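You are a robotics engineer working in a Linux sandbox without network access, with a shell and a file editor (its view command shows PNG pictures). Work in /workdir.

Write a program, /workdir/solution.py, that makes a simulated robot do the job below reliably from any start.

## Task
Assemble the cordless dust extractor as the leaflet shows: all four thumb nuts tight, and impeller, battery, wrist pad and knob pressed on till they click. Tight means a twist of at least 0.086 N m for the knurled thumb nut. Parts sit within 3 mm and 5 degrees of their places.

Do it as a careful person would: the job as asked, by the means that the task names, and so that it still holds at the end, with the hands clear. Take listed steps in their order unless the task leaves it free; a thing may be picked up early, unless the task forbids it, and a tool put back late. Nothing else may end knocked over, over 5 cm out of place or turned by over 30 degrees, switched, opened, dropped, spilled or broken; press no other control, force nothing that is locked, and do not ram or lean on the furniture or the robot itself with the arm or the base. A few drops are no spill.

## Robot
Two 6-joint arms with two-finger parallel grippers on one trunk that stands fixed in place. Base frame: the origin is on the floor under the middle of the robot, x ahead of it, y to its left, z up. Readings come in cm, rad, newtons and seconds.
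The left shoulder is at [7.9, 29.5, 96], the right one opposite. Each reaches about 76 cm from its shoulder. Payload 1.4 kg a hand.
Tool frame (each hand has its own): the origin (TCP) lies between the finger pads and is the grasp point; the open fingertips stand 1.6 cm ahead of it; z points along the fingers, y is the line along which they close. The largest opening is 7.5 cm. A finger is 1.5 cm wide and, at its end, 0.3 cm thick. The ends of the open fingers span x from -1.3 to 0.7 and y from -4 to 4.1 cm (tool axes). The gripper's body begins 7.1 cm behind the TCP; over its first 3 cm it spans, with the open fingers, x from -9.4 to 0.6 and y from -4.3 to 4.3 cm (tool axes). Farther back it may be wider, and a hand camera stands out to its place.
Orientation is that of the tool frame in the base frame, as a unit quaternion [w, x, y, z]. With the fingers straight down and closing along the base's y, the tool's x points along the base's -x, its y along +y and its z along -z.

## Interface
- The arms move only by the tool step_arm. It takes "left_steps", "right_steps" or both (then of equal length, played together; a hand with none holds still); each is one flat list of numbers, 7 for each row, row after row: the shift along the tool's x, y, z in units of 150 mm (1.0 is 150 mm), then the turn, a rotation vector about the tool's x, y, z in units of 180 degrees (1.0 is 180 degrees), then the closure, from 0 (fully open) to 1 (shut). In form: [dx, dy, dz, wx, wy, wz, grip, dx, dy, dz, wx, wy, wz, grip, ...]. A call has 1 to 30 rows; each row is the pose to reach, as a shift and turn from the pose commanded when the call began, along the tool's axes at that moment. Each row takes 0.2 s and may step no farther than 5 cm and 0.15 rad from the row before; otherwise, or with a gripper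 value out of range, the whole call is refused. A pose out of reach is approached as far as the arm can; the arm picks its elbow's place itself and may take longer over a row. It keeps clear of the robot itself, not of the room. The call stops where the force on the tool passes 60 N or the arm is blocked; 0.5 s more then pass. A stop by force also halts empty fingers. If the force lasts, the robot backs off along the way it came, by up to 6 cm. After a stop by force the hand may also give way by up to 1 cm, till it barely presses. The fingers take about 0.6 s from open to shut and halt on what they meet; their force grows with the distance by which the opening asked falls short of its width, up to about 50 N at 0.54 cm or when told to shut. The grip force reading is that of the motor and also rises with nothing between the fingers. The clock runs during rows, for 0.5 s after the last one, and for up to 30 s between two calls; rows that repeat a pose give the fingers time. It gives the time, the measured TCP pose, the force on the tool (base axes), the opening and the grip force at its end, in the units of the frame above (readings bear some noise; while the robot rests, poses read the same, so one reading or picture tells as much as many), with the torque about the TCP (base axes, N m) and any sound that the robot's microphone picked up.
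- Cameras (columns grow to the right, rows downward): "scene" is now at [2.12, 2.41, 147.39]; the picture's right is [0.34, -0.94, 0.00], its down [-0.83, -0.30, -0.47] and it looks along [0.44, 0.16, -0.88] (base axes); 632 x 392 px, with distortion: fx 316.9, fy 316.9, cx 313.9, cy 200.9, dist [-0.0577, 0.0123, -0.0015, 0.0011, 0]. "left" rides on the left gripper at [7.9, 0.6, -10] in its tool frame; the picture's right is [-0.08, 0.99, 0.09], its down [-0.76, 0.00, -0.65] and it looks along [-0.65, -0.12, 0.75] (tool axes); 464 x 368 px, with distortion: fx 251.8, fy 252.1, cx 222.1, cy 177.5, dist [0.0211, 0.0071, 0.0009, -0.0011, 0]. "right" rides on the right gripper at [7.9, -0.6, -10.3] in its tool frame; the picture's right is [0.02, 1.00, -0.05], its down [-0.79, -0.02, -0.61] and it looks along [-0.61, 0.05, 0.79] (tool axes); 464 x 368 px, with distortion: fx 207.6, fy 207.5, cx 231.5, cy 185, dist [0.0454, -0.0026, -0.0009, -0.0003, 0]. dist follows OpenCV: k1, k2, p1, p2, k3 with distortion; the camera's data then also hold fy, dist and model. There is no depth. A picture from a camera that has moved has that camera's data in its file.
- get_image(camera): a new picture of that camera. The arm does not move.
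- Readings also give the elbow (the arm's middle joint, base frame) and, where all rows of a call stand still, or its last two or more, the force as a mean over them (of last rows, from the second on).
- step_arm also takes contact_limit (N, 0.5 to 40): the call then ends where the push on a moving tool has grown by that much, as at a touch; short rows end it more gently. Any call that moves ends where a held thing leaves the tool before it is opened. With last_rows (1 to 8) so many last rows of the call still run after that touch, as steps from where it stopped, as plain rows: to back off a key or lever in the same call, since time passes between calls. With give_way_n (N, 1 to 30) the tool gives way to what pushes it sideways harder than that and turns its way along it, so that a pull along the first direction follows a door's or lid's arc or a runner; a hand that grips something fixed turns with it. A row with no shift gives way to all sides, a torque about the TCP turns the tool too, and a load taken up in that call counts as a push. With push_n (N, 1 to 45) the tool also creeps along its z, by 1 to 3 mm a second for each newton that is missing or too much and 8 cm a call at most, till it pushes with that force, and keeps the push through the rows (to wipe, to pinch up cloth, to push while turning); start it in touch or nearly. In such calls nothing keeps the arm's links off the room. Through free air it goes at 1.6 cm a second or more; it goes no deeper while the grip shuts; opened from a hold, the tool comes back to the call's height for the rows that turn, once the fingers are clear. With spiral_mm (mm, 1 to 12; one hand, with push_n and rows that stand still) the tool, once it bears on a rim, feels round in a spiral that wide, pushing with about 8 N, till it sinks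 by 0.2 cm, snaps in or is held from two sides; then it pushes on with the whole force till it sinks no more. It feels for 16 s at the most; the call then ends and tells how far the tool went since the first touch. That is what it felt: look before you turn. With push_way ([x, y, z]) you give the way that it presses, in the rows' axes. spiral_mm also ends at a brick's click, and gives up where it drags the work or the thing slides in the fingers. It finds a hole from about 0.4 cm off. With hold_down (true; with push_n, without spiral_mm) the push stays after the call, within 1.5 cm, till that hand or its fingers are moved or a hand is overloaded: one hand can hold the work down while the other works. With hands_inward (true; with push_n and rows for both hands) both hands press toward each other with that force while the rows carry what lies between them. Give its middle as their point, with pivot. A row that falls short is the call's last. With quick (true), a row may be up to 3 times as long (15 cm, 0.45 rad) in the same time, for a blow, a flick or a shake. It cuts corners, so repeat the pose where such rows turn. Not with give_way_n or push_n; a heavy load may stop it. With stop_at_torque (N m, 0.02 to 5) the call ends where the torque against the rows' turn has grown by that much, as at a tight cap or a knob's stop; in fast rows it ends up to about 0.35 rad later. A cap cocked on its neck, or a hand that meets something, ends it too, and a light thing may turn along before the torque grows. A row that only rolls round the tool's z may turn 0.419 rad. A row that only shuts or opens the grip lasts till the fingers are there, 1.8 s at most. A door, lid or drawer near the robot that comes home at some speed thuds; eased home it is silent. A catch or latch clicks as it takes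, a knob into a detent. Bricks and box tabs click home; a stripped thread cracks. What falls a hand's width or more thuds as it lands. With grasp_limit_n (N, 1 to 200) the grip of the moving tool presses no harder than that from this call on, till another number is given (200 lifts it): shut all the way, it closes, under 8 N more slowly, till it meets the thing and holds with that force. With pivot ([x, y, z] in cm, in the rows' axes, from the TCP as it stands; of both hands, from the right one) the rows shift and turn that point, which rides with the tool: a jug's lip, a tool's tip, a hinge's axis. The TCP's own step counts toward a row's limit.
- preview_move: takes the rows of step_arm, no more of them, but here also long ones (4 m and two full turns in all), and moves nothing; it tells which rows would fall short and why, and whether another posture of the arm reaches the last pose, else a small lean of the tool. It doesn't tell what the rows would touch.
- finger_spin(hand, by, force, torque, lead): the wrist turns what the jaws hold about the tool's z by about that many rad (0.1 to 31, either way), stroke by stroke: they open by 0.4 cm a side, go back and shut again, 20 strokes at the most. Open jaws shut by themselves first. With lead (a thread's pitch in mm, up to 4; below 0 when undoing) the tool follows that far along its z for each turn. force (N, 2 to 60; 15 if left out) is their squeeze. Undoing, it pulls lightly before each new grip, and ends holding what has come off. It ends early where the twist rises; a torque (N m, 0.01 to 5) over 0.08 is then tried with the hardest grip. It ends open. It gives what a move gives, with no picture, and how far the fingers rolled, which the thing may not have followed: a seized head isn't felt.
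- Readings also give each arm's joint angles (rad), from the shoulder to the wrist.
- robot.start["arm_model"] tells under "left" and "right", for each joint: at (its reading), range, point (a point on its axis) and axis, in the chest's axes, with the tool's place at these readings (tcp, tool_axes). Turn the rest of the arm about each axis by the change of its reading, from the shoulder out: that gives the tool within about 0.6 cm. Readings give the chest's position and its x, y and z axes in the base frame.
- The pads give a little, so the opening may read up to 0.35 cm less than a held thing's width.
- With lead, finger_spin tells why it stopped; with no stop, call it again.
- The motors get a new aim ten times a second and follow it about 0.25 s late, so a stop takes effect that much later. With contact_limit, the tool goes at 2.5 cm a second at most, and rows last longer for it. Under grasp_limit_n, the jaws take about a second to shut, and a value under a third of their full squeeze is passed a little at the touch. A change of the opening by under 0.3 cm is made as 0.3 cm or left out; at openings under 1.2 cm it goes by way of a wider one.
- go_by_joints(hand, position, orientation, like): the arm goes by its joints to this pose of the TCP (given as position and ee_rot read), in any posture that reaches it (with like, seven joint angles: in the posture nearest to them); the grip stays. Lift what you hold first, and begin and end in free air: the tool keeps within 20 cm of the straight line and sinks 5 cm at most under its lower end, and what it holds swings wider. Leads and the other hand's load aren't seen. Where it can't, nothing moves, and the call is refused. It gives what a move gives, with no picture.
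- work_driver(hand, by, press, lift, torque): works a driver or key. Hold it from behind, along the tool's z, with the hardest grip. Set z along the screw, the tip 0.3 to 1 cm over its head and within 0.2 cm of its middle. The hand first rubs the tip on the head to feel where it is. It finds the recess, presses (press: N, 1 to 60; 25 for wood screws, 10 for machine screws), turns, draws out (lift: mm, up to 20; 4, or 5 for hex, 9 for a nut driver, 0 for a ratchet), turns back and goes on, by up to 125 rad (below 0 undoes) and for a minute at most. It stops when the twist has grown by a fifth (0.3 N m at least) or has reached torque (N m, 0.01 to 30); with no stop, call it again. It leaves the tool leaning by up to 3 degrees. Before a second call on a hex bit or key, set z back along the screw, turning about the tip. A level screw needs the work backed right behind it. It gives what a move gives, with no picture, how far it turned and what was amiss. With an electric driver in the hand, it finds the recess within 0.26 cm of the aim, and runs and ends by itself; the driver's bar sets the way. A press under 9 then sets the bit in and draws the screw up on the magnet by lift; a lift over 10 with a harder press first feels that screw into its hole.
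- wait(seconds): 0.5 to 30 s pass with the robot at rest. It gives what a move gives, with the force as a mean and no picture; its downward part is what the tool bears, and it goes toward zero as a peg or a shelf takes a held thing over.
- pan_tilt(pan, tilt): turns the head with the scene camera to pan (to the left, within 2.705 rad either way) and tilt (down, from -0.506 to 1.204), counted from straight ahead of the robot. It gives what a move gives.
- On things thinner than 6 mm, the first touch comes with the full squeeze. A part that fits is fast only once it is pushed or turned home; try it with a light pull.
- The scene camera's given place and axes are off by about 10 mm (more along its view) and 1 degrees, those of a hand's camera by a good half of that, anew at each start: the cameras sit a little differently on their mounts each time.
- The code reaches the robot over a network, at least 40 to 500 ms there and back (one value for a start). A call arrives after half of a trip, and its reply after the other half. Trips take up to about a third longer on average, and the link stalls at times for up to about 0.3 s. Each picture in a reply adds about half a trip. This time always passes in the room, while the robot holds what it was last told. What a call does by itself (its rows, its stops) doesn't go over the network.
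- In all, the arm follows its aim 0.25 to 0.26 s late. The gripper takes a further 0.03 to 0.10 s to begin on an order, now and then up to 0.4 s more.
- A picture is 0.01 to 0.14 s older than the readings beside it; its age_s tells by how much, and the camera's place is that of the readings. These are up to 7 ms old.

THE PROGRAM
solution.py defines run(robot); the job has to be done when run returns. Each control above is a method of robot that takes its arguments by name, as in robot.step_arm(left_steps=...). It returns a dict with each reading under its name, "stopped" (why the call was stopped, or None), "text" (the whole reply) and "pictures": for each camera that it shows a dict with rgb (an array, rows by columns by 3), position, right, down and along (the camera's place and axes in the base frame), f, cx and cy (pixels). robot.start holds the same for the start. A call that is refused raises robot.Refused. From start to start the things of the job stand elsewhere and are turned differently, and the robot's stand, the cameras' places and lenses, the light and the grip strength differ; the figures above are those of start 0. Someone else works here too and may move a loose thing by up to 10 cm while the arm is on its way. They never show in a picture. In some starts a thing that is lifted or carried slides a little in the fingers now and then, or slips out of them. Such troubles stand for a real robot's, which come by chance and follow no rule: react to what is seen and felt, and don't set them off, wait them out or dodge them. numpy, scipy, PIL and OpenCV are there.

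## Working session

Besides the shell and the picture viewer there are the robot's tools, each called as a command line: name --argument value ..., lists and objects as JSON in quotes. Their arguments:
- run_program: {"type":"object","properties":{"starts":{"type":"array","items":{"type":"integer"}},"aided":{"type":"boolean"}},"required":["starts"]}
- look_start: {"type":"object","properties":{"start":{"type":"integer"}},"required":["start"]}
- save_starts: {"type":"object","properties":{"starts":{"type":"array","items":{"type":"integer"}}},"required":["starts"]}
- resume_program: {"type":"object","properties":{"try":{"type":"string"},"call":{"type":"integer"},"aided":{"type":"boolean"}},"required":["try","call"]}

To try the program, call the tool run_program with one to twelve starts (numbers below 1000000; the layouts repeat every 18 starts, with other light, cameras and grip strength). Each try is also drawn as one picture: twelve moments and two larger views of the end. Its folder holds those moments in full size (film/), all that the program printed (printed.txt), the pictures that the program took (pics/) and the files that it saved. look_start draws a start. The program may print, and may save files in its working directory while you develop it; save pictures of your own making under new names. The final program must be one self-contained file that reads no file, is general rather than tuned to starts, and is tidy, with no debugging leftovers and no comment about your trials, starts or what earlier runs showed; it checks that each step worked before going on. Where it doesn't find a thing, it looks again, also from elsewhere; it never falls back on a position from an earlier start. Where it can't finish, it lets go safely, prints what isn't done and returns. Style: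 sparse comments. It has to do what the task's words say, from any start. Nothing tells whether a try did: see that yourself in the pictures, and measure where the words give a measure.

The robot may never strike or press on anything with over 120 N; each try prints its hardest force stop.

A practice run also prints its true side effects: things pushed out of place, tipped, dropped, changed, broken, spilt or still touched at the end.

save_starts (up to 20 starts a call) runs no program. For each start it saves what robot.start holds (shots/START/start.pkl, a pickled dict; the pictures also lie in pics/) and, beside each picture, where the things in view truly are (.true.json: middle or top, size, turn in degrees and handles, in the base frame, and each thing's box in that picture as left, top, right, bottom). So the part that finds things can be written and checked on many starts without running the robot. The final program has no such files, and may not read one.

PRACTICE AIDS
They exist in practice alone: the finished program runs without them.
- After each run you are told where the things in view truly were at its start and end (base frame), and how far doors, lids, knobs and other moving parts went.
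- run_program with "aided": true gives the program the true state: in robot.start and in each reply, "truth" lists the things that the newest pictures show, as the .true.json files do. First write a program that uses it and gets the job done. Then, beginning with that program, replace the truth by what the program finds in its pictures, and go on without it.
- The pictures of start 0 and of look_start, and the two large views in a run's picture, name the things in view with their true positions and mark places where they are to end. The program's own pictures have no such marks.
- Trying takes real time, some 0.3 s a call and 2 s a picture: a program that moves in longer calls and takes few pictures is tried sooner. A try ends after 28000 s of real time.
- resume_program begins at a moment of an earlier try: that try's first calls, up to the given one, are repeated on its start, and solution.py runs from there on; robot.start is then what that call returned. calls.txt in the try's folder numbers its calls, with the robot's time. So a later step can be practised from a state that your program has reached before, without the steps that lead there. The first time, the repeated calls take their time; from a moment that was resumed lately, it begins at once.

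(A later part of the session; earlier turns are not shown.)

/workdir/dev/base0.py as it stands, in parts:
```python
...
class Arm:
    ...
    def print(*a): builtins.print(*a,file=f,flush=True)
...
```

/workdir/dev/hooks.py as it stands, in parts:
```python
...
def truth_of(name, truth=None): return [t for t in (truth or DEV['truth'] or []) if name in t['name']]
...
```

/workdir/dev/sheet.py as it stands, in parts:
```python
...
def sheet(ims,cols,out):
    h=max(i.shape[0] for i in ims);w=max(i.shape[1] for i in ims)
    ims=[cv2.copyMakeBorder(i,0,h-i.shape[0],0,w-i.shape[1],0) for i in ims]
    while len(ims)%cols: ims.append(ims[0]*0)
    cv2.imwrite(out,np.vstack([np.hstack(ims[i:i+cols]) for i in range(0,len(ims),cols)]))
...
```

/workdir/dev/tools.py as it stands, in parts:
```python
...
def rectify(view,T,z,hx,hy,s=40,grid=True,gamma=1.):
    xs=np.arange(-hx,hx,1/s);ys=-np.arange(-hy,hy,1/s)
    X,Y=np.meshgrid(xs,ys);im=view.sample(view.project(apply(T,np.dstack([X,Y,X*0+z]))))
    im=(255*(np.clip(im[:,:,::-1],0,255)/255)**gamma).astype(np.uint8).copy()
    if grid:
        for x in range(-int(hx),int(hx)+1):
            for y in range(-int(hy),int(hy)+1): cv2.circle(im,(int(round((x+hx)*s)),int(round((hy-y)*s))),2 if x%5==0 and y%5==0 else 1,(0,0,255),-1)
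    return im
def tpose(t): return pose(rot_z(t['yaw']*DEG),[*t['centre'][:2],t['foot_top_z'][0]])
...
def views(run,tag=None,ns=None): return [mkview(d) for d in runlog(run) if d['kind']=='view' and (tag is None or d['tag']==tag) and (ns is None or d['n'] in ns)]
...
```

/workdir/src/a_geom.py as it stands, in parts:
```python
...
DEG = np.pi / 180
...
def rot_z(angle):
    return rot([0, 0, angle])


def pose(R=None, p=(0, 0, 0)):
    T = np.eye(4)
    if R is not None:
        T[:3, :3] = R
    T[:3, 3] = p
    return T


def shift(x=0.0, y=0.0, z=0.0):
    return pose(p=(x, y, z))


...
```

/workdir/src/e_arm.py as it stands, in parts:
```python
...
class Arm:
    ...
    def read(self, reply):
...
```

run_program --starts '[18,19,20,21,22,23,24,25,26,28,31,33]' --aided true

```text
start 18: the program ran to its end; ended at 8 s after 4 calls; force stops 0; side effects: none; picture: runs/016_start18/film.png
truly, at the start (base frame, cm): extractor chassis middle [50.2, 4.1, 78.0], turned -92.0 degrees; rubber damper middle [50.7, 29.8, 75.5], turned 84.0 degrees; rubber damper middle [31.0, 25.0, 74.6], turned -59.0 degrees; rubber damper middle [43.3, -9.0, 75.5], turned 15.0 degrees; rubber damper middle [34.7, -5.7, 74.6], turned -88.0 degrees; fan frame middle [57.1, 20.5, 76.2], turned -74.0 degrees; extractor hood middle [48.1, 43.1, 79.1], turned 150.0 degrees; pleated filter middle [58.2, -13.2, 76.1], turned 130.0 degrees; top grille middle [59.0, -27.9, 76.0], turned 100.0 degrees; fan impeller middle [47.4, 19.0, 76.6], turned 89.0 degrees; knurled thumb nut middle [34.4, -2.3, 75.0], turned -80.0 degrees; knurled thumb nut middle [48.8, -34.9, 75.6], turned 55.0 degrees; knurled thumb nut middle [43.7, -17.9, 75.6], turned 1.0 degrees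; knurled thumb nut middle [44.3, -29.6, 75.6], turned 130.0 degrees; battery pack middle [30.8, 32.4, 75.0], turned 108.0 degrees; wrist pad middle [34.9, -22.4, 76.4], turned 81.0 degrees
truly, at the end (base frame, cm): extractor chassis middle [50.2, 4.1, 78.0], turned -92.0 degrees; rubber damper middle [50.7, 29.8, 75.5], turned 84.0 degrees; rubber damper middle [31.0, 25.0, 74.6], turned -59.0 degrees; rubber damper middle [43.3, -9.0, 75.5], turned 15.0 degrees; rubber damper middle [34.7, -5.7, 74.6], turned -88.0 degrees; fan frame middle [57.1, 20.5, 76.2], turned -74.0 degrees; extractor hood middle [48.1, 43.1, 79.1], turned 150.0 degrees; pleated filter middle [58.2, -13.2, 76.1], turned 130.0 degrees; top grille middle [59.0, -27.9, 76.0], turned 100.0 degrees; fan impeller middle [47.4, 19.0, 76.6], turned 89.0 degrees; knurled thumb nut middle [34.4, -2.3, 75.0], turned -80.0 degrees; knurled thumb nut middle [48.8, -34.9, 75.6], turned 55.0 degrees; knurled thumb nut middle [43.7, -17.9, 75.6], turned 1.0 degrees; knurled thumb nut middle [44.3, -29.6, 75.6], turned 130.0 degrees; battery pack middle [30.8, 32.4, 75.0], turned 108.0 degrees; wrist pad middle [34.9, -22.4, 76.4], turned 81.0 degrees

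start 19: the program ran to its end; ended at 8 s after 4 calls; force stops 0; side effects: none; picture: runs/016_start19/film.png
truly, at the start (base frame, cm): extractor chassis middle [51.1, -6.5, 78.6], turned 79.0 degrees; rubber damper middle [30.8, 18.6, 75.3], turned -30.0 degrees; rubber damper middle [42.1, 24.6, 76.2], turned 52.0 degrees; rubber damper middle [35.7, -5.4, 76.2], turned -3.0 degrees; rubber damper middle [37.1, 3.6, 76.2], turned -19.0 degrees; fan frame middle [56.5, 13.5, 76.9], turned -24.0 degrees; extractor hood middle [56.4, 35.1, 79.6], turned -100.0 degrees; pleated filter middle [52.1, -24.4, 76.8], turned 106.0 degrees; top grille middle [52.4, -40.7, 76.7], turned -21.0 degrees; fan impeller middle [45.3, 10.1, 77.2], turned 136.0 degrees; knurled thumb nut middle [33.6, -14.8, 76.3], turned -66.0 degrees; knurled thumb nut middle [40.3, -41.0, 76.3], turned 131.0 degrees; knurled thumb nut middle [42.4, -29.4, 76.3], turned -127.0 degrees; knurled thumb nut middle [35.6, -40.8, 76.3], turned 45.0 degrees; battery pack middle [45.2, 28.5, 76.6], turned -52.0 degrees; wrist pad middle [29.8, -31.6, 77.1], turned -61.0 degrees
truly, at the end (base frame, cm): extractor chassis middle [51.1, -6.5, 78.6], turned 79.0 degrees; rubber damper middle [30.8, 18.6, 75.3], turned -30.0 degrees; rubber damper middle [42.1, 24.6, 76.2], turned 52.0 degrees; rubber damper middle [35.7, -5.4, 76.2], turned -3.0 degrees; rubber damper middle [37.1, 3.6, 76.2], turned -19.0 degrees; fan frame middle [56.5, 13.5, 76.9], turned -24.0 degrees; extractor hood middle [56.4, 35.1, 79.6], turned -100.0 degrees; pleated filter middle [52.1, -24.4, 76.8], turned 106.0 degrees; top grille middle [52.4, -40.7, 76.7], turned -21.0 degrees; fan impeller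 middle [45.3, 10.1, 77.2], turned 136.0 degrees; knurled thumb nut middle [33.6, -14.8, 76.3], turned -66.0 degrees; knurled thumb nut middle [40.3, -41.0, 76.3], turned 131.0 degrees; knurled thumb nut middle [42.4, -29.4, 76.3], turned -127.0 degrees; knurled thumb nut middle [35.6, -40.8, 76.3], turned 45.0 degrees; battery pack middle [45.2, 28.5, 76.6], turned -52.0 degrees; wrist pad middle [29.8, -31.6, 77.1], turned -61.0 degrees

start 20: the program ran to its end; ended at 7 s after 4 calls; force stops 0; side effects: none; picture: runs/016_start20/film.png
truly, at the start (base frame, cm): extractor chassis middle [52.1, 1.0, 78.3], turned -45.0 degrees; rubber damper middle [33.6, 23.8, 75.8], turned -62.0 degrees; rubber damper middle [34.7, 20.4, 75.8], turned -115.0 degrees; rubber damper middle [37.4, 10.2, 75.8], turned -63.0 degrees; rubber damper middle [31.5, 6.5, 74.9], turned 127.0 degrees; fan frame middle [52.3, 21.2, 76.6], turned 6.0 degrees; extractor hood middle [41.8, 34.1, 79.5], turned 33.0 degrees; pleated filter middle [68.0, -5.0, 76.4], turned 152.0 degrees; top grille middle [79.3, -16.4, 76.4], turned 32.0 degrees; fan impeller middle [45.2, 11.6, 76.9], turned 77.0 degrees; knurled thumb nut middle [66.4, -30.1, 76.0], turned -147.0 degrees; knurled thumb nut middle [71.1, -30.5, 76.0], turned 43.0 degrees; knurled thumb nut middle [53.2, -22.5, 75.1], turned 62.0 degrees; knurled thumb nut middle [60.9, -30.6, 75.1], turned -90.0 degrees; battery pack middle [25.3, 11.8, 75.9], turned 166.0 degrees; wrist pad middle [63.2, -19.1, 77.1], turned -5.0 degrees
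truly, at the end (base frame, cm): extractor chassis middle [52.1, 1.0, 78.3], turned -45.0 degrees; rubber damper middle [33.6, 23.8, 75.8], turned -62.0 degrees; rubber damper middle [34.7, 20.4, 75.8], turned -115.0 degrees; rubber damper middle [37.4, 10.2, 75.8], turned -63.0 degrees; rubber damper middle [31.5, 6.5, 74.9], turned 127.0 degrees; fan frame middle [52.3, 21.2, 76.6], turned 6.0 degrees; extractor hood middle [41.8, 34.1, 79.5], turned 33.0 degrees; pleated filter middle [68.0, -5.0, 76.4], turned 152.0 degrees; top grille middle [79.3, -16.4, 76.4], turned 32.0 degrees; fan impeller middle [45.2, 11.6, 76.9], turned 77.0 degrees; knurled thumb nut middle [66.4, -30.1, 76.0], turned -147.0 degrees; knurled thumb nut middle [71.1, -30.5, 76.0], turned 43.0 degrees; knurled thumb nut middle [53.2, -22.5, 75.1], turned 62.0 degrees; knurled thumb nut middle [60.9, -30.6, 75.1], turned -90.0 degrees; battery pack middle [25.3, 11.8, 75.9], turned 166.0 degrees; wrist pad middle [63.2, -19.1, 77.1], turned -5.0 degrees

start 21: the program ran to its end; ended at 8 s after 4 calls; force stops 0; side effects: none; picture: runs/016_start21/film.png
truly, at the start (base frame, cm): extractor chassis middle [56.6, -4.5, 78.1], turned 79.0 degrees; rubber damper middle [47.2, 35.5, 74.7], turned -132.0 degrees; rubber damper middle [34.8, 28.0, 75.6], turned -147.0 degrees; rubber damper middle [33.3, 2.1, 74.7], turned -39.0 degrees; rubber damper middle [48.1, -21.6, 75.6], turned -133.0 degrees; fan frame middle [53.8, 17.8, 76.4], turned 38.0 degrees; extractor hood middle [60.6, 34.4, 79.1], turned 129.0 degrees; pleated filter middle [57.0, -19.7, 76.2], turned -103.0 degrees; top grille middle [57.6, -36.5, 76.2], turned 160.0 degrees; fan impeller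 middle [38.4, 12.8, 76.7], turned -17.0 degrees; knurled thumb nut middle [50.5, -45.2, 74.9], turned -168.0 degrees; knurled thumb nut middle [44.8, -15.2, 75.8], turned -165.0 degrees; knurled thumb nut middle [38.3, -25.4, 75.8], turned 73.0 degrees; knurled thumb nut middle [32.4, -28.2, 74.9], turned -140.0 degrees; battery pack middle [42.9, 28.0, 76.1], turned -144.0 degrees; wrist pad middle [46.0, -36.0, 76.9], turned 92.0 degrees
truly, at the end (base frame, cm): extractor chassis middle [56.6, -4.5, 78.1], turned 79.0 degrees; rubber damper middle [47.2, 35.5, 74.7], turned -132.0 degrees; rubber damper middle [34.8, 28.0, 75.6], turned -147.0 degrees; rubber damper middle [33.3, 2.1, 74.7], turned -39.0 degrees; rubber damper middle [48.1, -21.6, 75.6], turned -133.0 degrees; fan frame middle [53.8, 17.8, 76.4], turned 38.0 degrees; extractor hood middle [60.6, 34.4, 79.1], turned 129.0 degrees; pleated filter middle [57.0, -19.7, 76.2], turned -103.0 degrees; top grille middle [57.6, -36.5, 76.2], turned 160.0 degrees; fan impeller middle [38.4, 12.8, 76.7], turned -17.0 degrees; knurled thumb nut middle [50.5, -45.2, 74.9], turned -168.0 degrees; knurled thumb nut middle [44.8, -15.2, 75.8], turned -165.0 degrees; knurled thumb nut middle [38.3, -25.4, 75.8], turned 73.0 degrees; knurled thumb nut middle [32.4, -28.2, 74.9], turned -140.0 degrees; battery pack middle [42.9, 28.0, 76.1], turned -144.0 degrees; wrist pad middle [46.0, -36.0, 76.9], turned 92.0 degrees

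start 22: the program ran to its end; ended at 8 s after 4 calls; force stops 0; side effects: none; picture: runs/016_start22/film.png
truly, at the start (base frame, cm): extractor chassis middle [34.2, 5.1, 77.3], turned 89.0 degrees; rubber damper middle [40.6, 39.7, 74.8], turned -140.0 degrees; rubber damper middle [37.0, 41.1, 73.9], turned 75.0 degrees; rubber damper middle [19.5, 14.1, 73.9], turned 136.0 degrees; fan frame middle [41.9, 19.5, 75.5], turned 168.0 degrees; extractor hood middle [43.9, 31.3, 78.5], turned 87.0 degrees; pleated filter middle [44.9, -12.7, 75.4], turned -74.0 degrees; top grille middle [41.7, -30.0, 75.3], turned 89.0 degrees; fan impeller middle [29.2, 23.4, 75.9], turned 67.0 degrees; knurled thumb nut middle [22.7, -9.4, 74.9], turned -133.0 degrees; knurled thumb nut middle [20.5, -36.7, 74.9], turned 82.0 degrees; knurled thumb nut middle [28.0, -27.4, 74.9], turned -20.0 degrees; knurled thumb nut middle [20.9, -33.4, 74.9], turned 106.0 degrees; battery pack middle [22.9, 35.9, 75.2], turned -65.0 degrees; wrist pad middle [29.9, -33.9, 76.0], turned 51.0 degrees; speed knob middle [18.9, -17.5, 74.1], turned -32.0 degrees
truly, at the end (base frame, cm): extractor chassis middle [34.2, 5.1, 77.3], turned 89.0 degrees; rubber damper middle [40.6, 39.7, 74.8], turned -140.0 degrees; rubber damper middle [37.0, 41.1, 73.9], turned 75.0 degrees; rubber damper middle [19.5, 14.1, 73.9], turned 136.0 degrees; fan frame middle [41.9, 19.5, 75.5], turned 168.0 degrees; extractor hood middle [43.9, 31.3, 78.5], turned 87.0 degrees; pleated filter middle [44.9, -12.7, 75.4], turned -74.0 degrees; top grille middle [41.7, -30.0, 75.3], turned 89.0 degrees; fan impeller middle [29.2, 23.4, 75.9], turned 67.0 degrees; knurled thumb nut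 middle [22.7, -9.4, 74.9], turned -133.0 degrees; knurled thumb nut middle [20.5, -36.7, 74.9], turned 82.0 degrees; knurled thumb nut middle [28.0, -27.4, 74.9], turned -20.0 degrees; knurled thumb nut middle [20.9, -33.4, 74.9], turned 106.0 degrees; battery pack middle [22.9, 35.9, 75.2], turned -65.0 degrees; wrist pad middle [29.9, -33.9, 76.0], turned 51.0 degrees; speed knob middle [18.9, -17.5, 74.1], turned -32.0 degrees

start 23: the program ran to its end; ended at 7 s after 4 calls; force stops 0; side effects: none; picture: runs/016_start23/film.png
truly, at the start (base frame, cm): extractor chassis middle [42.3, -5.0, 78.2], turned 95.0 degrees; rubber damper middle [36.4, 20.5, 75.7], turned -86.0 degrees; rubber damper middle [37.8, 17.8, 75.7], turned 10.0 degrees; rubber damper middle [29.7, -5.0, 75.7], turned 7.0 degrees; rubber damper middle [29.4, 0.4, 75.7], turned 144.0 degrees; fan frame middle [52.6, 9.3, 76.5], turned 55.0 degrees; extractor hood middle [49.2, 24.9, 79.4], turned -60.0 degrees; pleated filter middle [47.6, -40.7, 76.3], turned -77.0 degrees; top grille middle [44.8, -24.0, 76.3], turned 79.0 degrees; fan impeller middle [40.4, 9.8, 76.8], turned -94.0 degrees; knurled thumb nut middle [29.6, -11.2, 75.9], turned -162.0 degrees; knurled thumb nut middle [32.4, -22.0, 75.9], turned 45.0 degrees; knurled thumb nut middle [23.2, -33.2, 75.0], turned 19.0 degrees; knurled thumb nut middle [24.4, -40.9, 75.0], turned -101.0 degrees; battery pack middle [28.4, 25.4, 76.2], turned -157.0 degrees; wrist pad middle [30.8, -34.1, 77.0], turned -5.0 degrees
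truly, at the end (base frame, cm): extractor chassis middle [42.3, -5.0, 78.2], turned 95.0 degrees; rubber damper middle [36.4, 20.5, 75.7], turned -86.0 degrees; rubber damper middle [37.8, 17.8, 75.7], turned 10.0 degrees; rubber damper middle [29.7, -5.0, 75.7], turned 7.0 degrees; rubber damper middle [29.4, 0.4, 75.7], turned 144.0 degrees; fan frame middle [52.6, 9.3, 76.5], turned 55.0 degrees; extractor hood middle [49.2, 24.9, 79.4], turned -60.0 degrees; pleated filter middle [47.6, -40.7, 76.3], turned -77.0 degrees; top grille middle [44.8, -24.0, 76.3], turned 79.0 degrees; fan impeller middle [40.4, 9.8, 76.8], turned -94.0 degrees; knurled thumb nut middle [29.6, -11.2, 75.9], turned -162.0 degrees; knurled thumb nut middle [32.4, -22.0, 75.9], turned 45.0 degrees; knurled thumb nut middle [23.2, -33.2, 75.0], turned 19.0 degrees; knurled thumb nut middle [24.4, -40.9, 75.0], turned -101.0 degrees; battery pack middle [28.4, 25.4, 76.2], turned -157.0 degrees; wrist pad middle [30.8, -34.1, 77.0], turned -5.0 degrees

start 24: the program ran to its end; ended at 8 s after 4 calls; force stops 0; side effects: none; picture: runs/016_start24/film.png
truly, at the start (base frame, cm): extractor chassis middle [47.1, 9.7, 78.7], turned 80.0 degrees; rubber damper middle [31.5, 43.7, 76.2], turned 40.0 degrees; rubber damper middle [24.5, 39.1, 75.3], turned 31.0 degrees; rubber damper middle [33.9, 26.5, 76.2], turned -67.0 degrees; rubber damper middle [32.3, 19.4, 76.2], turned -105.0 degrees; fan frame middle [54.3, 28.2, 76.9], turned -91.0 degrees; extractor hood middle [54.1, 50.4, 79.6], turned 124.0 degrees; pleated filter middle [55.2, -5.7, 76.8], turned 115.0 degrees; top grille middle [56.9, -21.4, 76.7], turned 128.0 degrees; fan impeller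 middle [42.4, 26.8, 77.3], turned 62.0 degrees; knurled thumb nut middle [32.6, 8.4, 76.3], turned 118.0 degrees; knurled thumb nut middle [34.2, -1.8, 76.3], turned 84.0 degrees; knurled thumb nut middle [41.6, -11.5, 76.3], turned 139.0 degrees; knurled thumb nut middle [31.3, -23.2, 75.4], turned 70.0 degrees; battery pack middle [37.5, 42.3, 76.6], turned -176.0 degrees; wrist pad middle [43.3, -22.1, 77.4], turned 97.0 degrees
truly, at the end (base frame, cm): extractor chassis middle [47.1, 9.7, 78.7], turned 80.0 degrees; rubber damper middle [31.5, 43.7, 76.2], turned 40.0 degrees; rubber damper middle [24.5, 39.1, 75.3], turned 31.0 degrees; rubber damper middle [33.9, 26.5, 76.2], turned -67.0 degrees; rubber damper middle [32.3, 19.4, 76.2], turned -105.0 degrees; fan frame middle [54.3, 28.2, 76.9], turned -91.0 degrees; extractor hood middle [54.1, 50.4, 79.6], turned 124.0 degrees; pleated filter middle [55.2, -5.7, 76.8], turned 115.0 degrees; top grille middle [56.9, -21.4, 76.7], turned 128.0 degrees; fan impeller middle [42.4, 26.8, 77.3], turned 62.0 degrees; knurled thumb nut middle [32.6, 8.4, 76.3], turned 118.0 degrees; knurled thumb nut middle [34.2, -1.8, 76.3], turned 84.0 degrees; knurled thumb nut middle [41.6, -11.5, 76.3], turned 139.0 degrees; knurled thumb nut middle [31.3, -23.2, 75.4], turned 70.0 degrees; battery pack middle [37.5, 42.3, 76.6], turned -176.0 degrees; wrist pad middle [43.3, -22.1, 77.4], turned 97.0 degrees

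start 25: the program ran to its end; ended at 8 s after 4 calls; force stops 0; side effects: none; picture: runs/016_start25/film.png
truly, at the start (base frame, cm): extractor chassis middle [52.5, -7.3, 77.7], turned 84.0 degrees; rubber damper middle [38.2, 26.9, 75.2], turned -147.0 degrees; rubber damper middle [36.6, 23.1, 75.2], turned 157.0 degrees; rubber damper middle [39.6, -0.5, 75.2], turned 73.0 degrees; rubber damper middle [33.8, 4.1, 74.3], turned 4.0 degrees; fan frame middle [58.9, 9.0, 76.0], turned -172.0 degrees; extractor hood middle [56.6, 27.2, 78.9], turned 57.0 degrees; pleated filter middle [54.2, -24.3, 75.8], turned 63.0 degrees; top grille middle [54.3, -40.2, 75.8], turned 85.0 degrees; fan impeller middle [48.1, 8.6, 76.3], turned -130.0 degrees; knurled thumb nut middle [35.9, -8.5, 75.4], turned -20.0 degrees; knurled thumb nut middle [36.7, -12.5, 75.4], turned 49.0 degrees; knurled thumb nut middle [45.4, -28.4, 75.4], turned 107.0 degrees; knurled thumb nut middle [38.6, -39.9, 75.4], turned 36.0 degrees; battery pack middle [47.0, 21.1, 75.7], turned 143.0 degrees; wrist pad middle [42.7, -36.8, 76.5], turned 107.0 degrees
truly, at the end (base frame, cm): extractor chassis middle [52.5, -7.3, 77.7], turned 84.0 degrees; rubber damper middle [38.2, 26.9, 75.2], turned -147.0 degrees; rubber damper middle [36.6, 23.1, 75.2], turned 157.0 degrees; rubber damper middle [39.6, -0.5, 75.2], turned 73.0 degrees; rubber damper middle [33.8, 4.1, 74.3], turned 4.0 degrees; fan frame middle [58.9, 9.0, 76.0], turned -172.0 degrees; extractor hood middle [56.6, 27.2, 78.9], turned 57.0 degrees; pleated filter middle [54.2, -24.3, 75.8], turned 63.0 degrees; top grille middle [54.3, -40.2, 75.8], turned 85.0 degrees; fan impeller middle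 [48.1, 8.6, 76.3], turned -130.0 degrees; knurled thumb nut middle [35.9, -8.5, 75.4], turned -20.0 degrees; knurled thumb nut middle [36.7, -12.5, 75.4], turned 49.0 degrees; knurled thumb nut middle [45.4, -28.4, 75.4], turned 107.0 degrees; knurled thumb nut middle [38.6, -39.9, 75.4], turned 36.0 degrees; battery pack middle [47.0, 21.1, 75.7], turned 143.0 degrees; wrist pad middle [42.7, -36.8, 76.5], turned 107.0 degrees

start 26: the program ran to its end; ended at 8 s after 4 calls; force stops 0; side effects: none; picture: runs/016_start26/film.png
truly, at the start (base frame, cm): extractor chassis middle [37.8, -15.0, 78.6], turned 94.0 degrees; rubber damper middle [42.1, 20.7, 76.1], turned 150.0 degrees; rubber damper middle [43.7, 14.3, 76.1], turned -5.0 degrees; rubber damper middle [33.0, -2.7, 76.1], turned 123.0 degrees; rubber damper middle [31.7, 6.0, 76.1], turned 138.0 degrees; fan frame middle [53.7, 1.0, 76.9], turned -91.0 degrees; extractor hood middle [56.7, 22.2, 79.7], turned -148.0 degrees; pleated filter middle [47.4, -45.2, 76.7], turned 87.0 degrees; top grille middle [47.4, -30.5, 76.7], turned -74.0 degrees; fan impeller middle [43.2, 1.6, 77.2], turned 112.0 degrees; knurled thumb nut middle [35.1, -27.2, 76.3], turned -92.0 degrees; knurled thumb nut middle [36.7, -51.2, 76.3], turned 44.0 degrees; knurled thumb nut middle [39.2, -41.2, 76.3], turned -34.0 degrees; knurled thumb nut middle [23.4, -46.5, 75.4], turned 29.0 degrees; battery pack middle [28.6, 14.0, 75.7], turned -79.0 degrees; wrist pad middle [24.0, -35.4, 77.0], turned 89.0 degrees
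truly, at the end (base frame, cm): extractor chassis middle [37.8, -15.0, 78.6], turned 94.0 degrees; rubber damper middle [42.1, 20.7, 76.1], turned 150.0 degrees; rubber damper middle [43.7, 14.3, 76.1], turned -5.0 degrees; rubber damper middle [33.0, -2.7, 76.1], turned 123.0 degrees; rubber damper middle [31.7, 6.0, 76.1], turned 138.0 degrees; fan frame middle [53.7, 1.0, 76.9], turned -91.0 degrees; extractor hood middle [56.7, 22.2, 79.7], turned -148.0 degrees; pleated filter middle [47.4, -45.2, 76.7], turned 87.0 degrees; top grille middle [47.4, -30.5, 76.7], turned -74.0 degrees; fan impeller middle [43.2, 1.6, 77.2], turned 112.0 degrees; knurled thumb nut middle [35.1, -27.2, 76.3], turned -92.0 degrees; knurled thumb nut middle [36.7, -51.2, 76.3], turned 44.0 degrees; knurled thumb nut middle [39.2, -41.2, 76.3], turned -34.0 degrees; knurled thumb nut middle [23.4, -46.5, 75.4], turned 29.0 degrees; battery pack middle [28.6, 14.0, 75.7], turned -79.0 degrees; wrist pad middle [24.0, -35.4, 77.0], turned 89.0 degrees

start 28: the program ran to its end; ended at 7 s after 4 calls; force stops 0; side effects: none; picture: runs/016_start28/film.png
truly, at the start (base frame, cm): extractor chassis middle [54.9, 3.3, 77.2], turned -85.0 degrees; rubber damper middle [44.9, 37.4, 74.7], turned 45.0 degrees; rubber damper middle [49.3, 37.7, 74.7], turned 21.0 degrees; rubber damper middle [37.2, 13.2, 73.8], turned -140.0 degrees; rubber damper middle [37.2, 8.1, 73.8], turned -48.0 degrees; fan frame middle [62.4, 18.5, 75.4], turned 62.0 degrees; extractor hood middle [58.7, 35.7, 78.4], turned 79.0 degrees; pleated filter middle [61.6, -14.1, 75.3], turned 165.0 degrees; top grille middle [63.8, -29.0, 75.2], turned 91.0 degrees; fan impeller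 middle [51.2, 19.6, 75.8], turned -55.0 degrees; knurled thumb nut middle [42.3, -15.7, 74.8], turned -62.0 degrees; knurled thumb nut middle [53.0, -8.8, 74.8], turned 87.0 degrees; knurled thumb nut middle [37.6, -18.9, 73.9], turned 43.0 degrees; knurled thumb nut middle [53.5, -23.0, 74.8], turned -29.0 degrees; battery pack middle [47.2, 29.0, 75.1], turned 123.0 degrees; wrist pad middle [49.0, -28.3, 75.9], turned -112.0 degrees
truly, at the end (base frame, cm): extractor chassis middle [54.9, 3.3, 77.2], turned -85.0 degrees; rubber damper middle [44.9, 37.4, 74.7], turned 45.0 degrees; rubber damper middle [49.3, 37.7, 74.7], turned 21.0 degrees; rubber damper middle [37.2, 13.2, 73.8], turned -140.0 degrees; rubber damper middle [37.2, 8.1, 73.8], turned -48.0 degrees; fan frame middle [62.4, 18.5, 75.4], turned 62.0 degrees; extractor hood middle [58.7, 35.7, 78.4], turned 79.0 degrees; pleated filter middle [61.6, -14.1, 75.3], turned 165.0 degrees; top grille middle [63.8, -29.0, 75.2], turned 91.0 degrees; fan impeller middle [51.2, 19.6, 75.8], turned -55.0 degrees; knurled thumb nut middle [42.3, -15.7, 74.8], turned -62.0 degrees; knurled thumb nut middle [53.0, -8.8, 74.8], turned 87.0 degrees; knurled thumb nut middle [37.6, -18.9, 73.9], turned 43.0 degrees; knurled thumb nut middle [53.5, -23.0, 74.8], turned -29.0 degrees; battery pack middle [47.2, 29.0, 75.1], turned 123.0 degrees; wrist pad middle [49.0, -28.3, 75.9], turned -112.0 degrees

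start 31: the program ran to its end; ended at 8 s after 4 calls; force stops 0; side effects: none; picture: runs/016_start31/film.png
truly, at the start (base frame, cm): extractor chassis middle [33.5, 13.0, 77.4], turned -83.0 degrees; rubber damper middle [27.0, 46.7, 75.0], turned -141.0 degrees; rubber damper middle [20.1, 40.7, 75.0], turned -12.0 degrees; rubber damper middle [20.6, 11.8, 75.0], turned -155.0 degrees; fan frame middle [39.8, 31.0, 75.7], turned -144.0 degrees; extractor hood middle [36.9, 43.2, 78.7], turned 105.0 degrees; pleated filter middle [40.9, -1.9, 75.6], turned -129.0 degrees; top grille middle [44.9, -17.9, 75.5], turned -89.0 degrees; fan impeller middle [29.3, 29.1, 76.0], turned 102.0 degrees; knurled thumb nut middle [30.0, -1.3, 75.1], turned -12.0 degrees; knurled thumb nut middle [17.3, 6.3, 74.4], turned 99.0 degrees; knurled thumb nut middle [25.5, -15.2, 75.1], turned -30.0 degrees; knurled thumb nut middle [23.3, -10.0, 75.1], turned 159.0 degrees; battery pack middle [35.7, 54.2, 75.1], turned -150.0 degrees; wrist pad middle [32.8, -16.9, 76.2], turned 99.0 degrees; speed knob middle [34.0, -25.7, 75.2], turned 83.0 degrees
truly, at the end (base frame, cm): extractor chassis middle [33.5, 13.0, 77.4], turned -83.0 degrees; rubber damper middle [27.0, 46.7, 75.0], turned -141.0 degrees; rubber damper middle [20.1, 40.7, 75.0], turned -12.0 degrees; rubber damper middle [20.6, 11.8, 75.0], turned -155.0 degrees; fan frame middle [39.8, 31.0, 75.7], turned -144.0 degrees; extractor hood middle [36.9, 43.2, 78.7], turned 105.0 degrees; pleated filter middle [40.9, -1.9, 75.6], turned -129.0 degrees; top grille middle [44.9, -17.9, 75.5], turned -89.0 degrees; fan impeller middle [29.3, 29.1, 76.0], turned 102.0 degrees; knurled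 thumb nut middle [30.0, -1.3, 75.1], turned -12.0 degrees; knurled thumb nut middle [25.5, -15.2, 75.1], turned -30.0 degrees; knurled thumb nut middle [23.3, -10.0, 75.1], turned 159.0 degrees; battery pack middle [35.7, 54.2, 75.1], turned -150.0 degrees; wrist pad middle [32.8, -16.9, 76.2], turned 99.0 degrees; speed knob middle [34.0, -25.7, 75.2], turned 83.0 degrees; extractor lesson board middle [33.0, 12.9, 74.3], turned -83.0 degrees

start 33: the program ran to its end; ended at 8 s after 4 calls; force stops 0; side effects: none; picture: runs/016_start33/film.png
truly, at the start (base frame, cm): extractor chassis middle [47.2, 4.5, 78.2], turned -94.0 degrees; rubber damper middle [37.1, 24.7, 75.7], turned -162.0 degrees; rubber damper middle [32.5, 25.9, 75.7], turned -71.0 degrees; rubber damper middle [27.3, 17.8, 74.8], turned -11.0 degrees; rubber damper middle [44.7, 20.1, 75.7], turned 17.0 degrees; fan frame middle [49.5, 25.4, 76.5], turned 44.0 degrees; extractor hood middle [52.7, 43.3, 79.2], turned 148.0 degrees; pleated filter middle [51.9, -16.5, 76.3], turned 99.0 degrees; top grille middle [49.6, -31.4, 76.3], turned -67.0 degrees; fan impeller middle [28.9, 6.6, 76.8], turned -78.0 degrees; knurled thumb nut middle [38.0, -34.7, 75.9], turned 154.0 degrees; knurled thumb nut middle [32.0, -14.7, 75.9], turned 97.0 degrees; knurled thumb nut middle [26.6, -22.3, 75.0], turned 32.0 degrees; knurled thumb nut middle [36.2, -31.9, 75.9], turned -91.0 degrees; battery pack middle [34.4, 41.5, 76.2], turned 149.0 degrees; wrist pad middle [29.8, -32.9, 77.0], turned 125.0 degrees
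truly, at the end (base frame, cm): extractor chassis middle [47.2, 4.5, 78.2], turned -94.0 degrees; rubber damper middle [37.1, 24.7, 75.7], turned -162.0 degrees; rubber damper middle [32.5, 25.9, 75.7], turned -71.0 degrees; rubber damper middle [27.3, 17.8, 74.8], turned -11.0 degrees; rubber damper middle [44.7, 20.1, 75.7], turned 17.0 degrees; fan frame middle [49.5, 25.4, 76.5], turned 44.0 degrees; extractor hood middle [52.7, 43.3, 79.2], turned 148.0 degrees; pleated filter middle [51.9, -16.5, 76.3], turned 99.0 degrees; top grille middle [49.6, -31.4, 76.3], turned -67.0 degrees; fan impeller middle [28.9, 6.6, 76.8], turned -78.0 degrees; knurled thumb nut middle [38.0, -34.7, 75.9], turned 154.0 degrees; knurled thumb nut middle [32.0, -14.7, 75.9], turned 97.0 degrees; knurled thumb nut middle [26.6, -22.3, 75.0], turned 32.0 degrees; knurled thumb nut middle [36.2, -31.9, 75.9], turned -91.0 degrees; battery pack middle [34.4, 41.5, 76.2], turned 149.0 degrees; wrist pad middle [29.8, -32.9, 77.0], turned 125.0 degrees
```

```bash
cd /workdir; cat runs/016_start18/out.txt; cat > /tmp/a.py <<'EOF'
exec(open('/workdir/dev/tools.py').read())
ims=[]
for r in sorted(glob.glob('runs/016*')):
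    v=views(r[5:])[0]; print(r,len(v.truth),[(t['centre'],t['yaw'],t['size']) for t in truth_of('board',v.truth)])
    ims.append(rectify(v,pose(rot_z(-np.pi/2),(45,0,0)),75.3,62,34,s=4,grid=False))
sheet(ims,3,'v/a.png')
EOF
python3 /tmp/a.py
```

```text
   5.8 []
runs/016_start18 16 []
runs/016_start19 16 []
runs/016_start20 16 []
runs/016_start21 16 []
runs/016_start22 16 []
runs/016_start23 16 []
runs/016_start24 16 []
runs/016_start25 16 []
runs/016_start26 16 []
runs/016_start28 16 []
runs/016_start31 16 []
runs/016_start33 16 []
```

View /workdir/v/a.png

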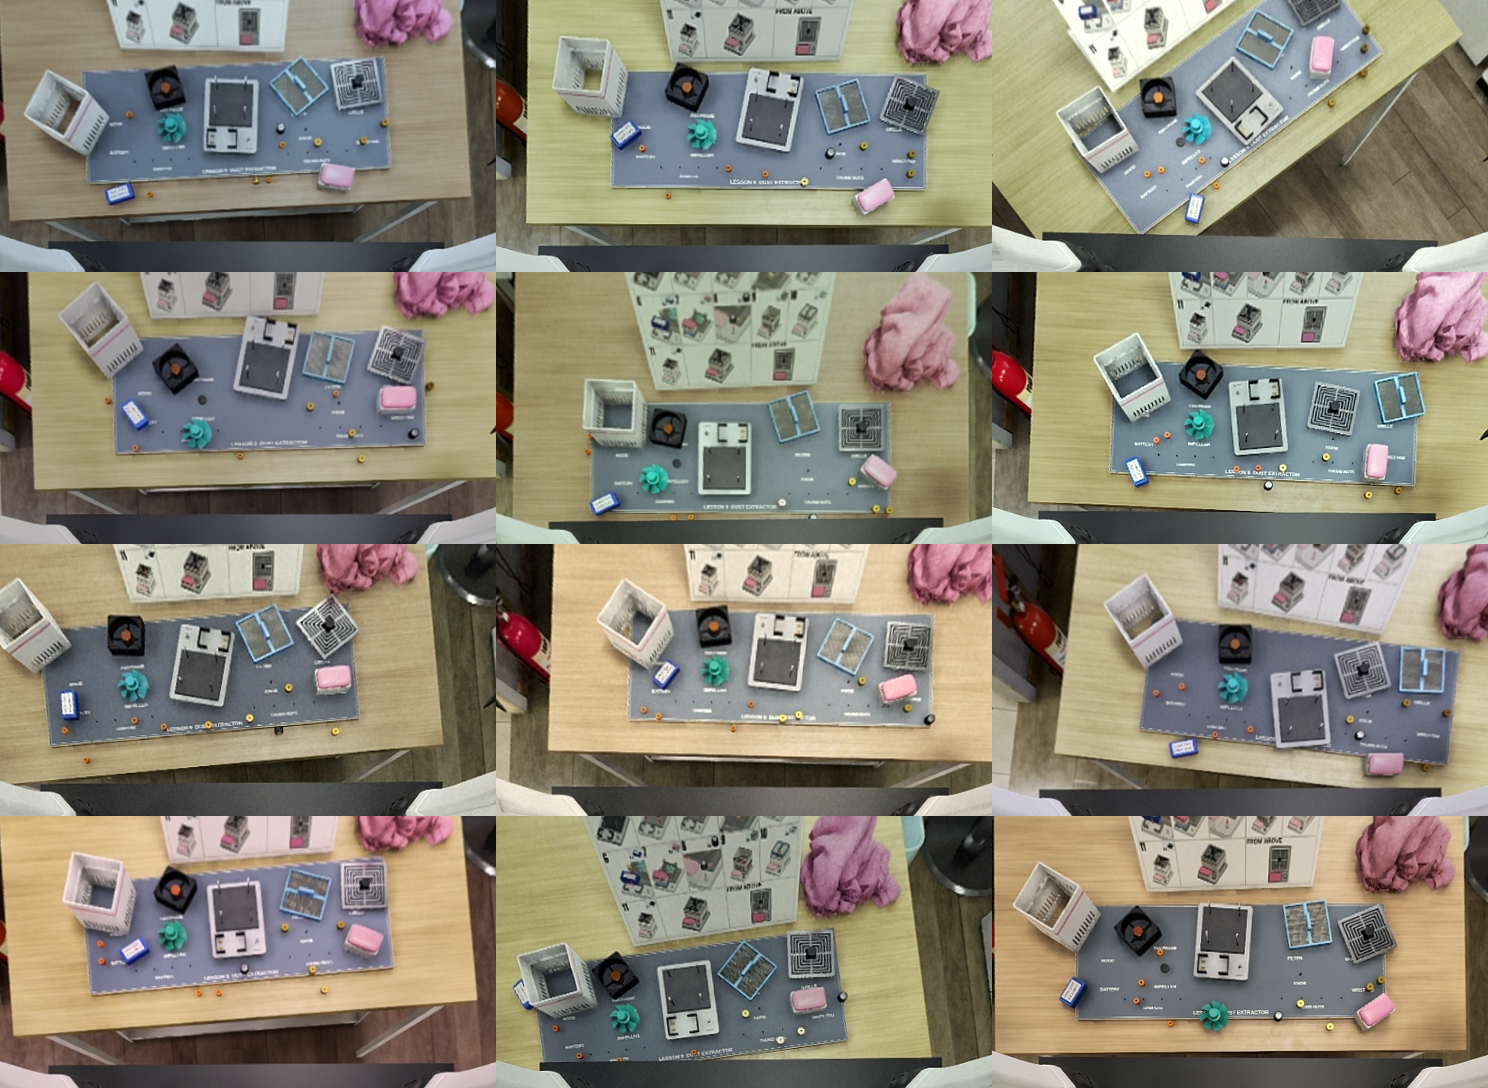

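```bash
cd /workdir; cat > /tmp/a.py <<'EOF'
exec(open('/workdir/dev/tools.py').read())
V=views('015_start9'); b=[t for v in V for t in truth_of('board',v.truth)][0]; print(b)
B=tpose(b); ims=[]
for v in (V[1],V[5],V[7],V[11]): ims.append(rectify(v,B,.9,42,18,s=9,grid=False))
sheet(ims,2,'v/a.png')
ims=[rectify(V[12],B@shift(-34,-12),.9,8,6,s=45),rectify([v for v in V if v.tag=='pick wrist pad'][0],B@shift(32,-11),.9,8,6,s=45)]
sheet(ims,2,'v/b.png')
EOF
python3 /tmp/a.py
```

```text
Traceback (most recent call last):
  File "/tmp/a.py", line 2, in <module>
    V=views('015_start9'); b=[t for v in V for t in truth_of('board',v.truth)][0]; print(b)
                             ~~~~~~~~~~~~~~~~~~~~~~~~~~~~~~~~~~~~~~~~~~~~~~~~~^^^
IndexError: list index out of range
```

View /workdir/v/a.png

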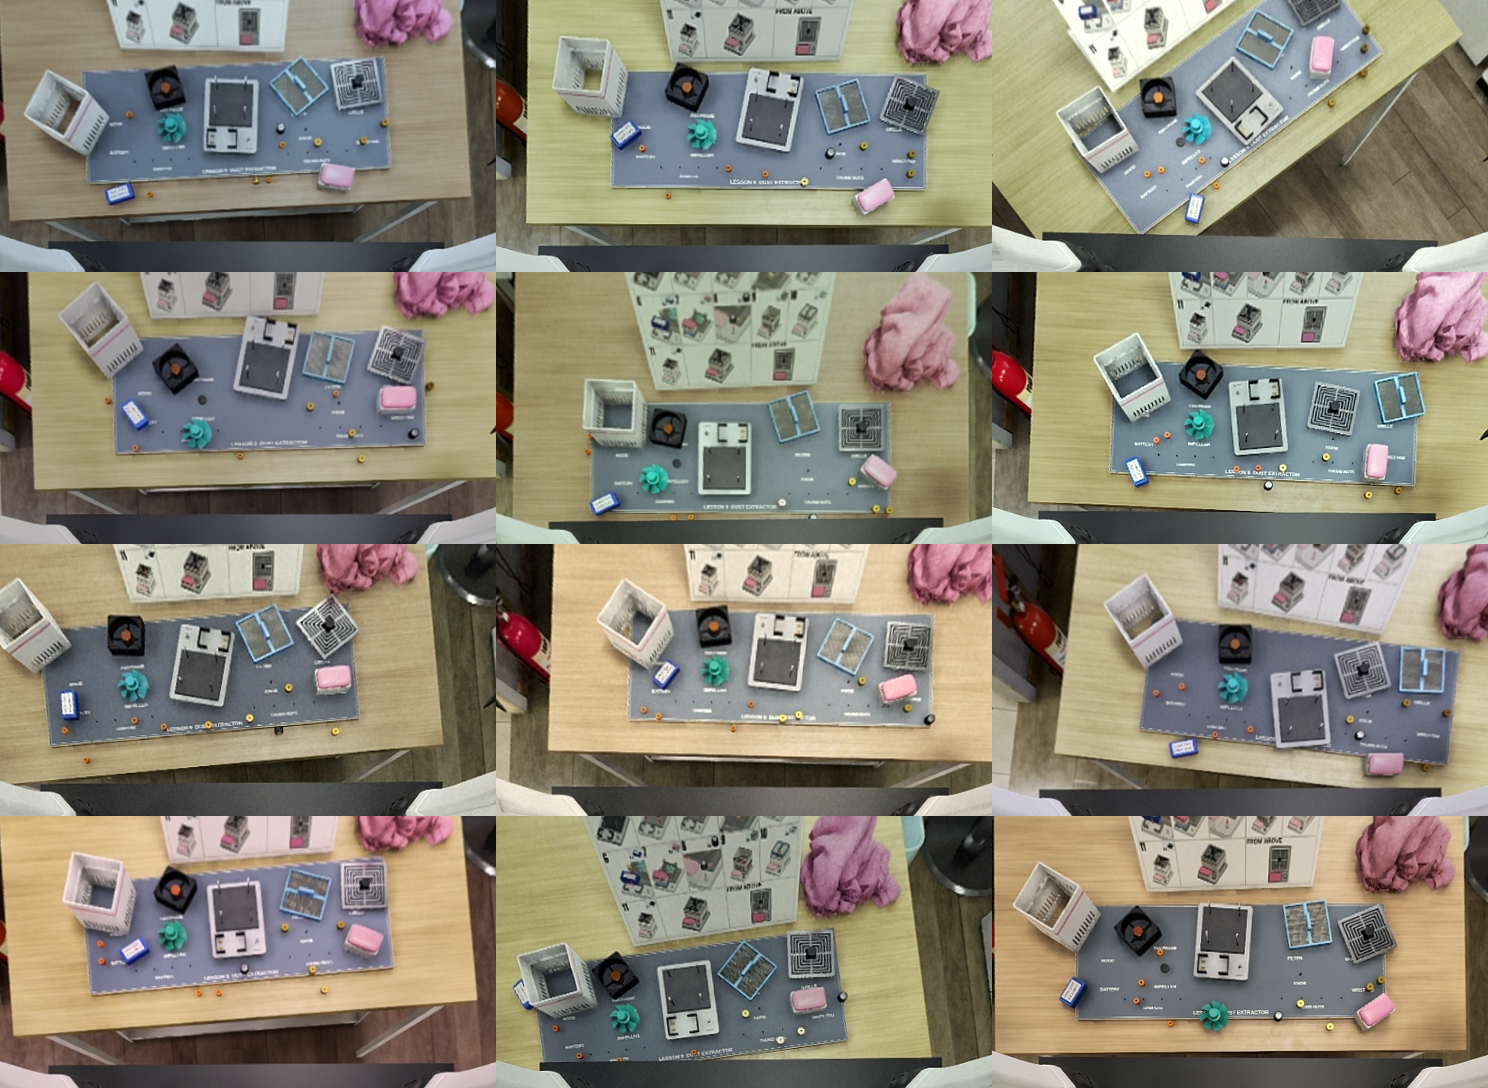

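View /workdir/v/b.png

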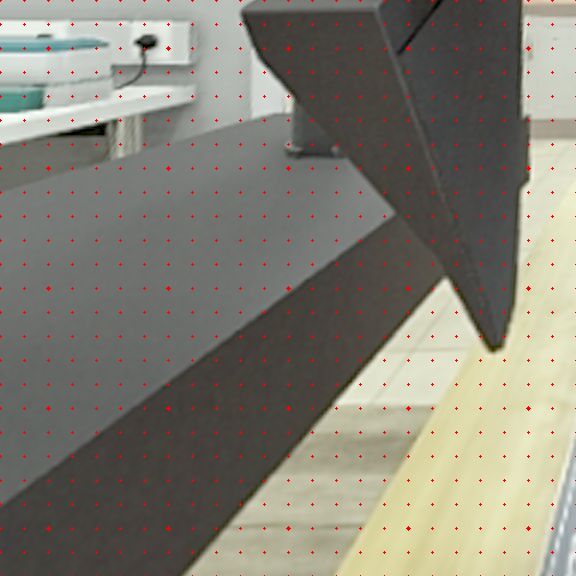

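```bash
cd /workdir; rm v/a.png v/b.png; cat > /tmp/a.py <<'EOF'
exec(open('/workdir/dev/tools.py').read())
V=views('015_start9')
B=pose(rot_z(-94*DEG),(38.1,1.5,74.2)); ims=[]
for v in (V[5],V[7]): ims.append(rectify(v,B,.9,42,18,s=8.6,grid=False))
ims+=[rectify(V[12],B@shift(-36,-13),.9,8,3.4,s=45),rectify([v for v in V if v.tag=='pick wrist pad'][0],B@shift(32,-13),.9,8,3.4,s=45)]
sheet(ims,2,'v/a.png')
EOF
python3 /tmp/a.py
```

```text
(no output)
```

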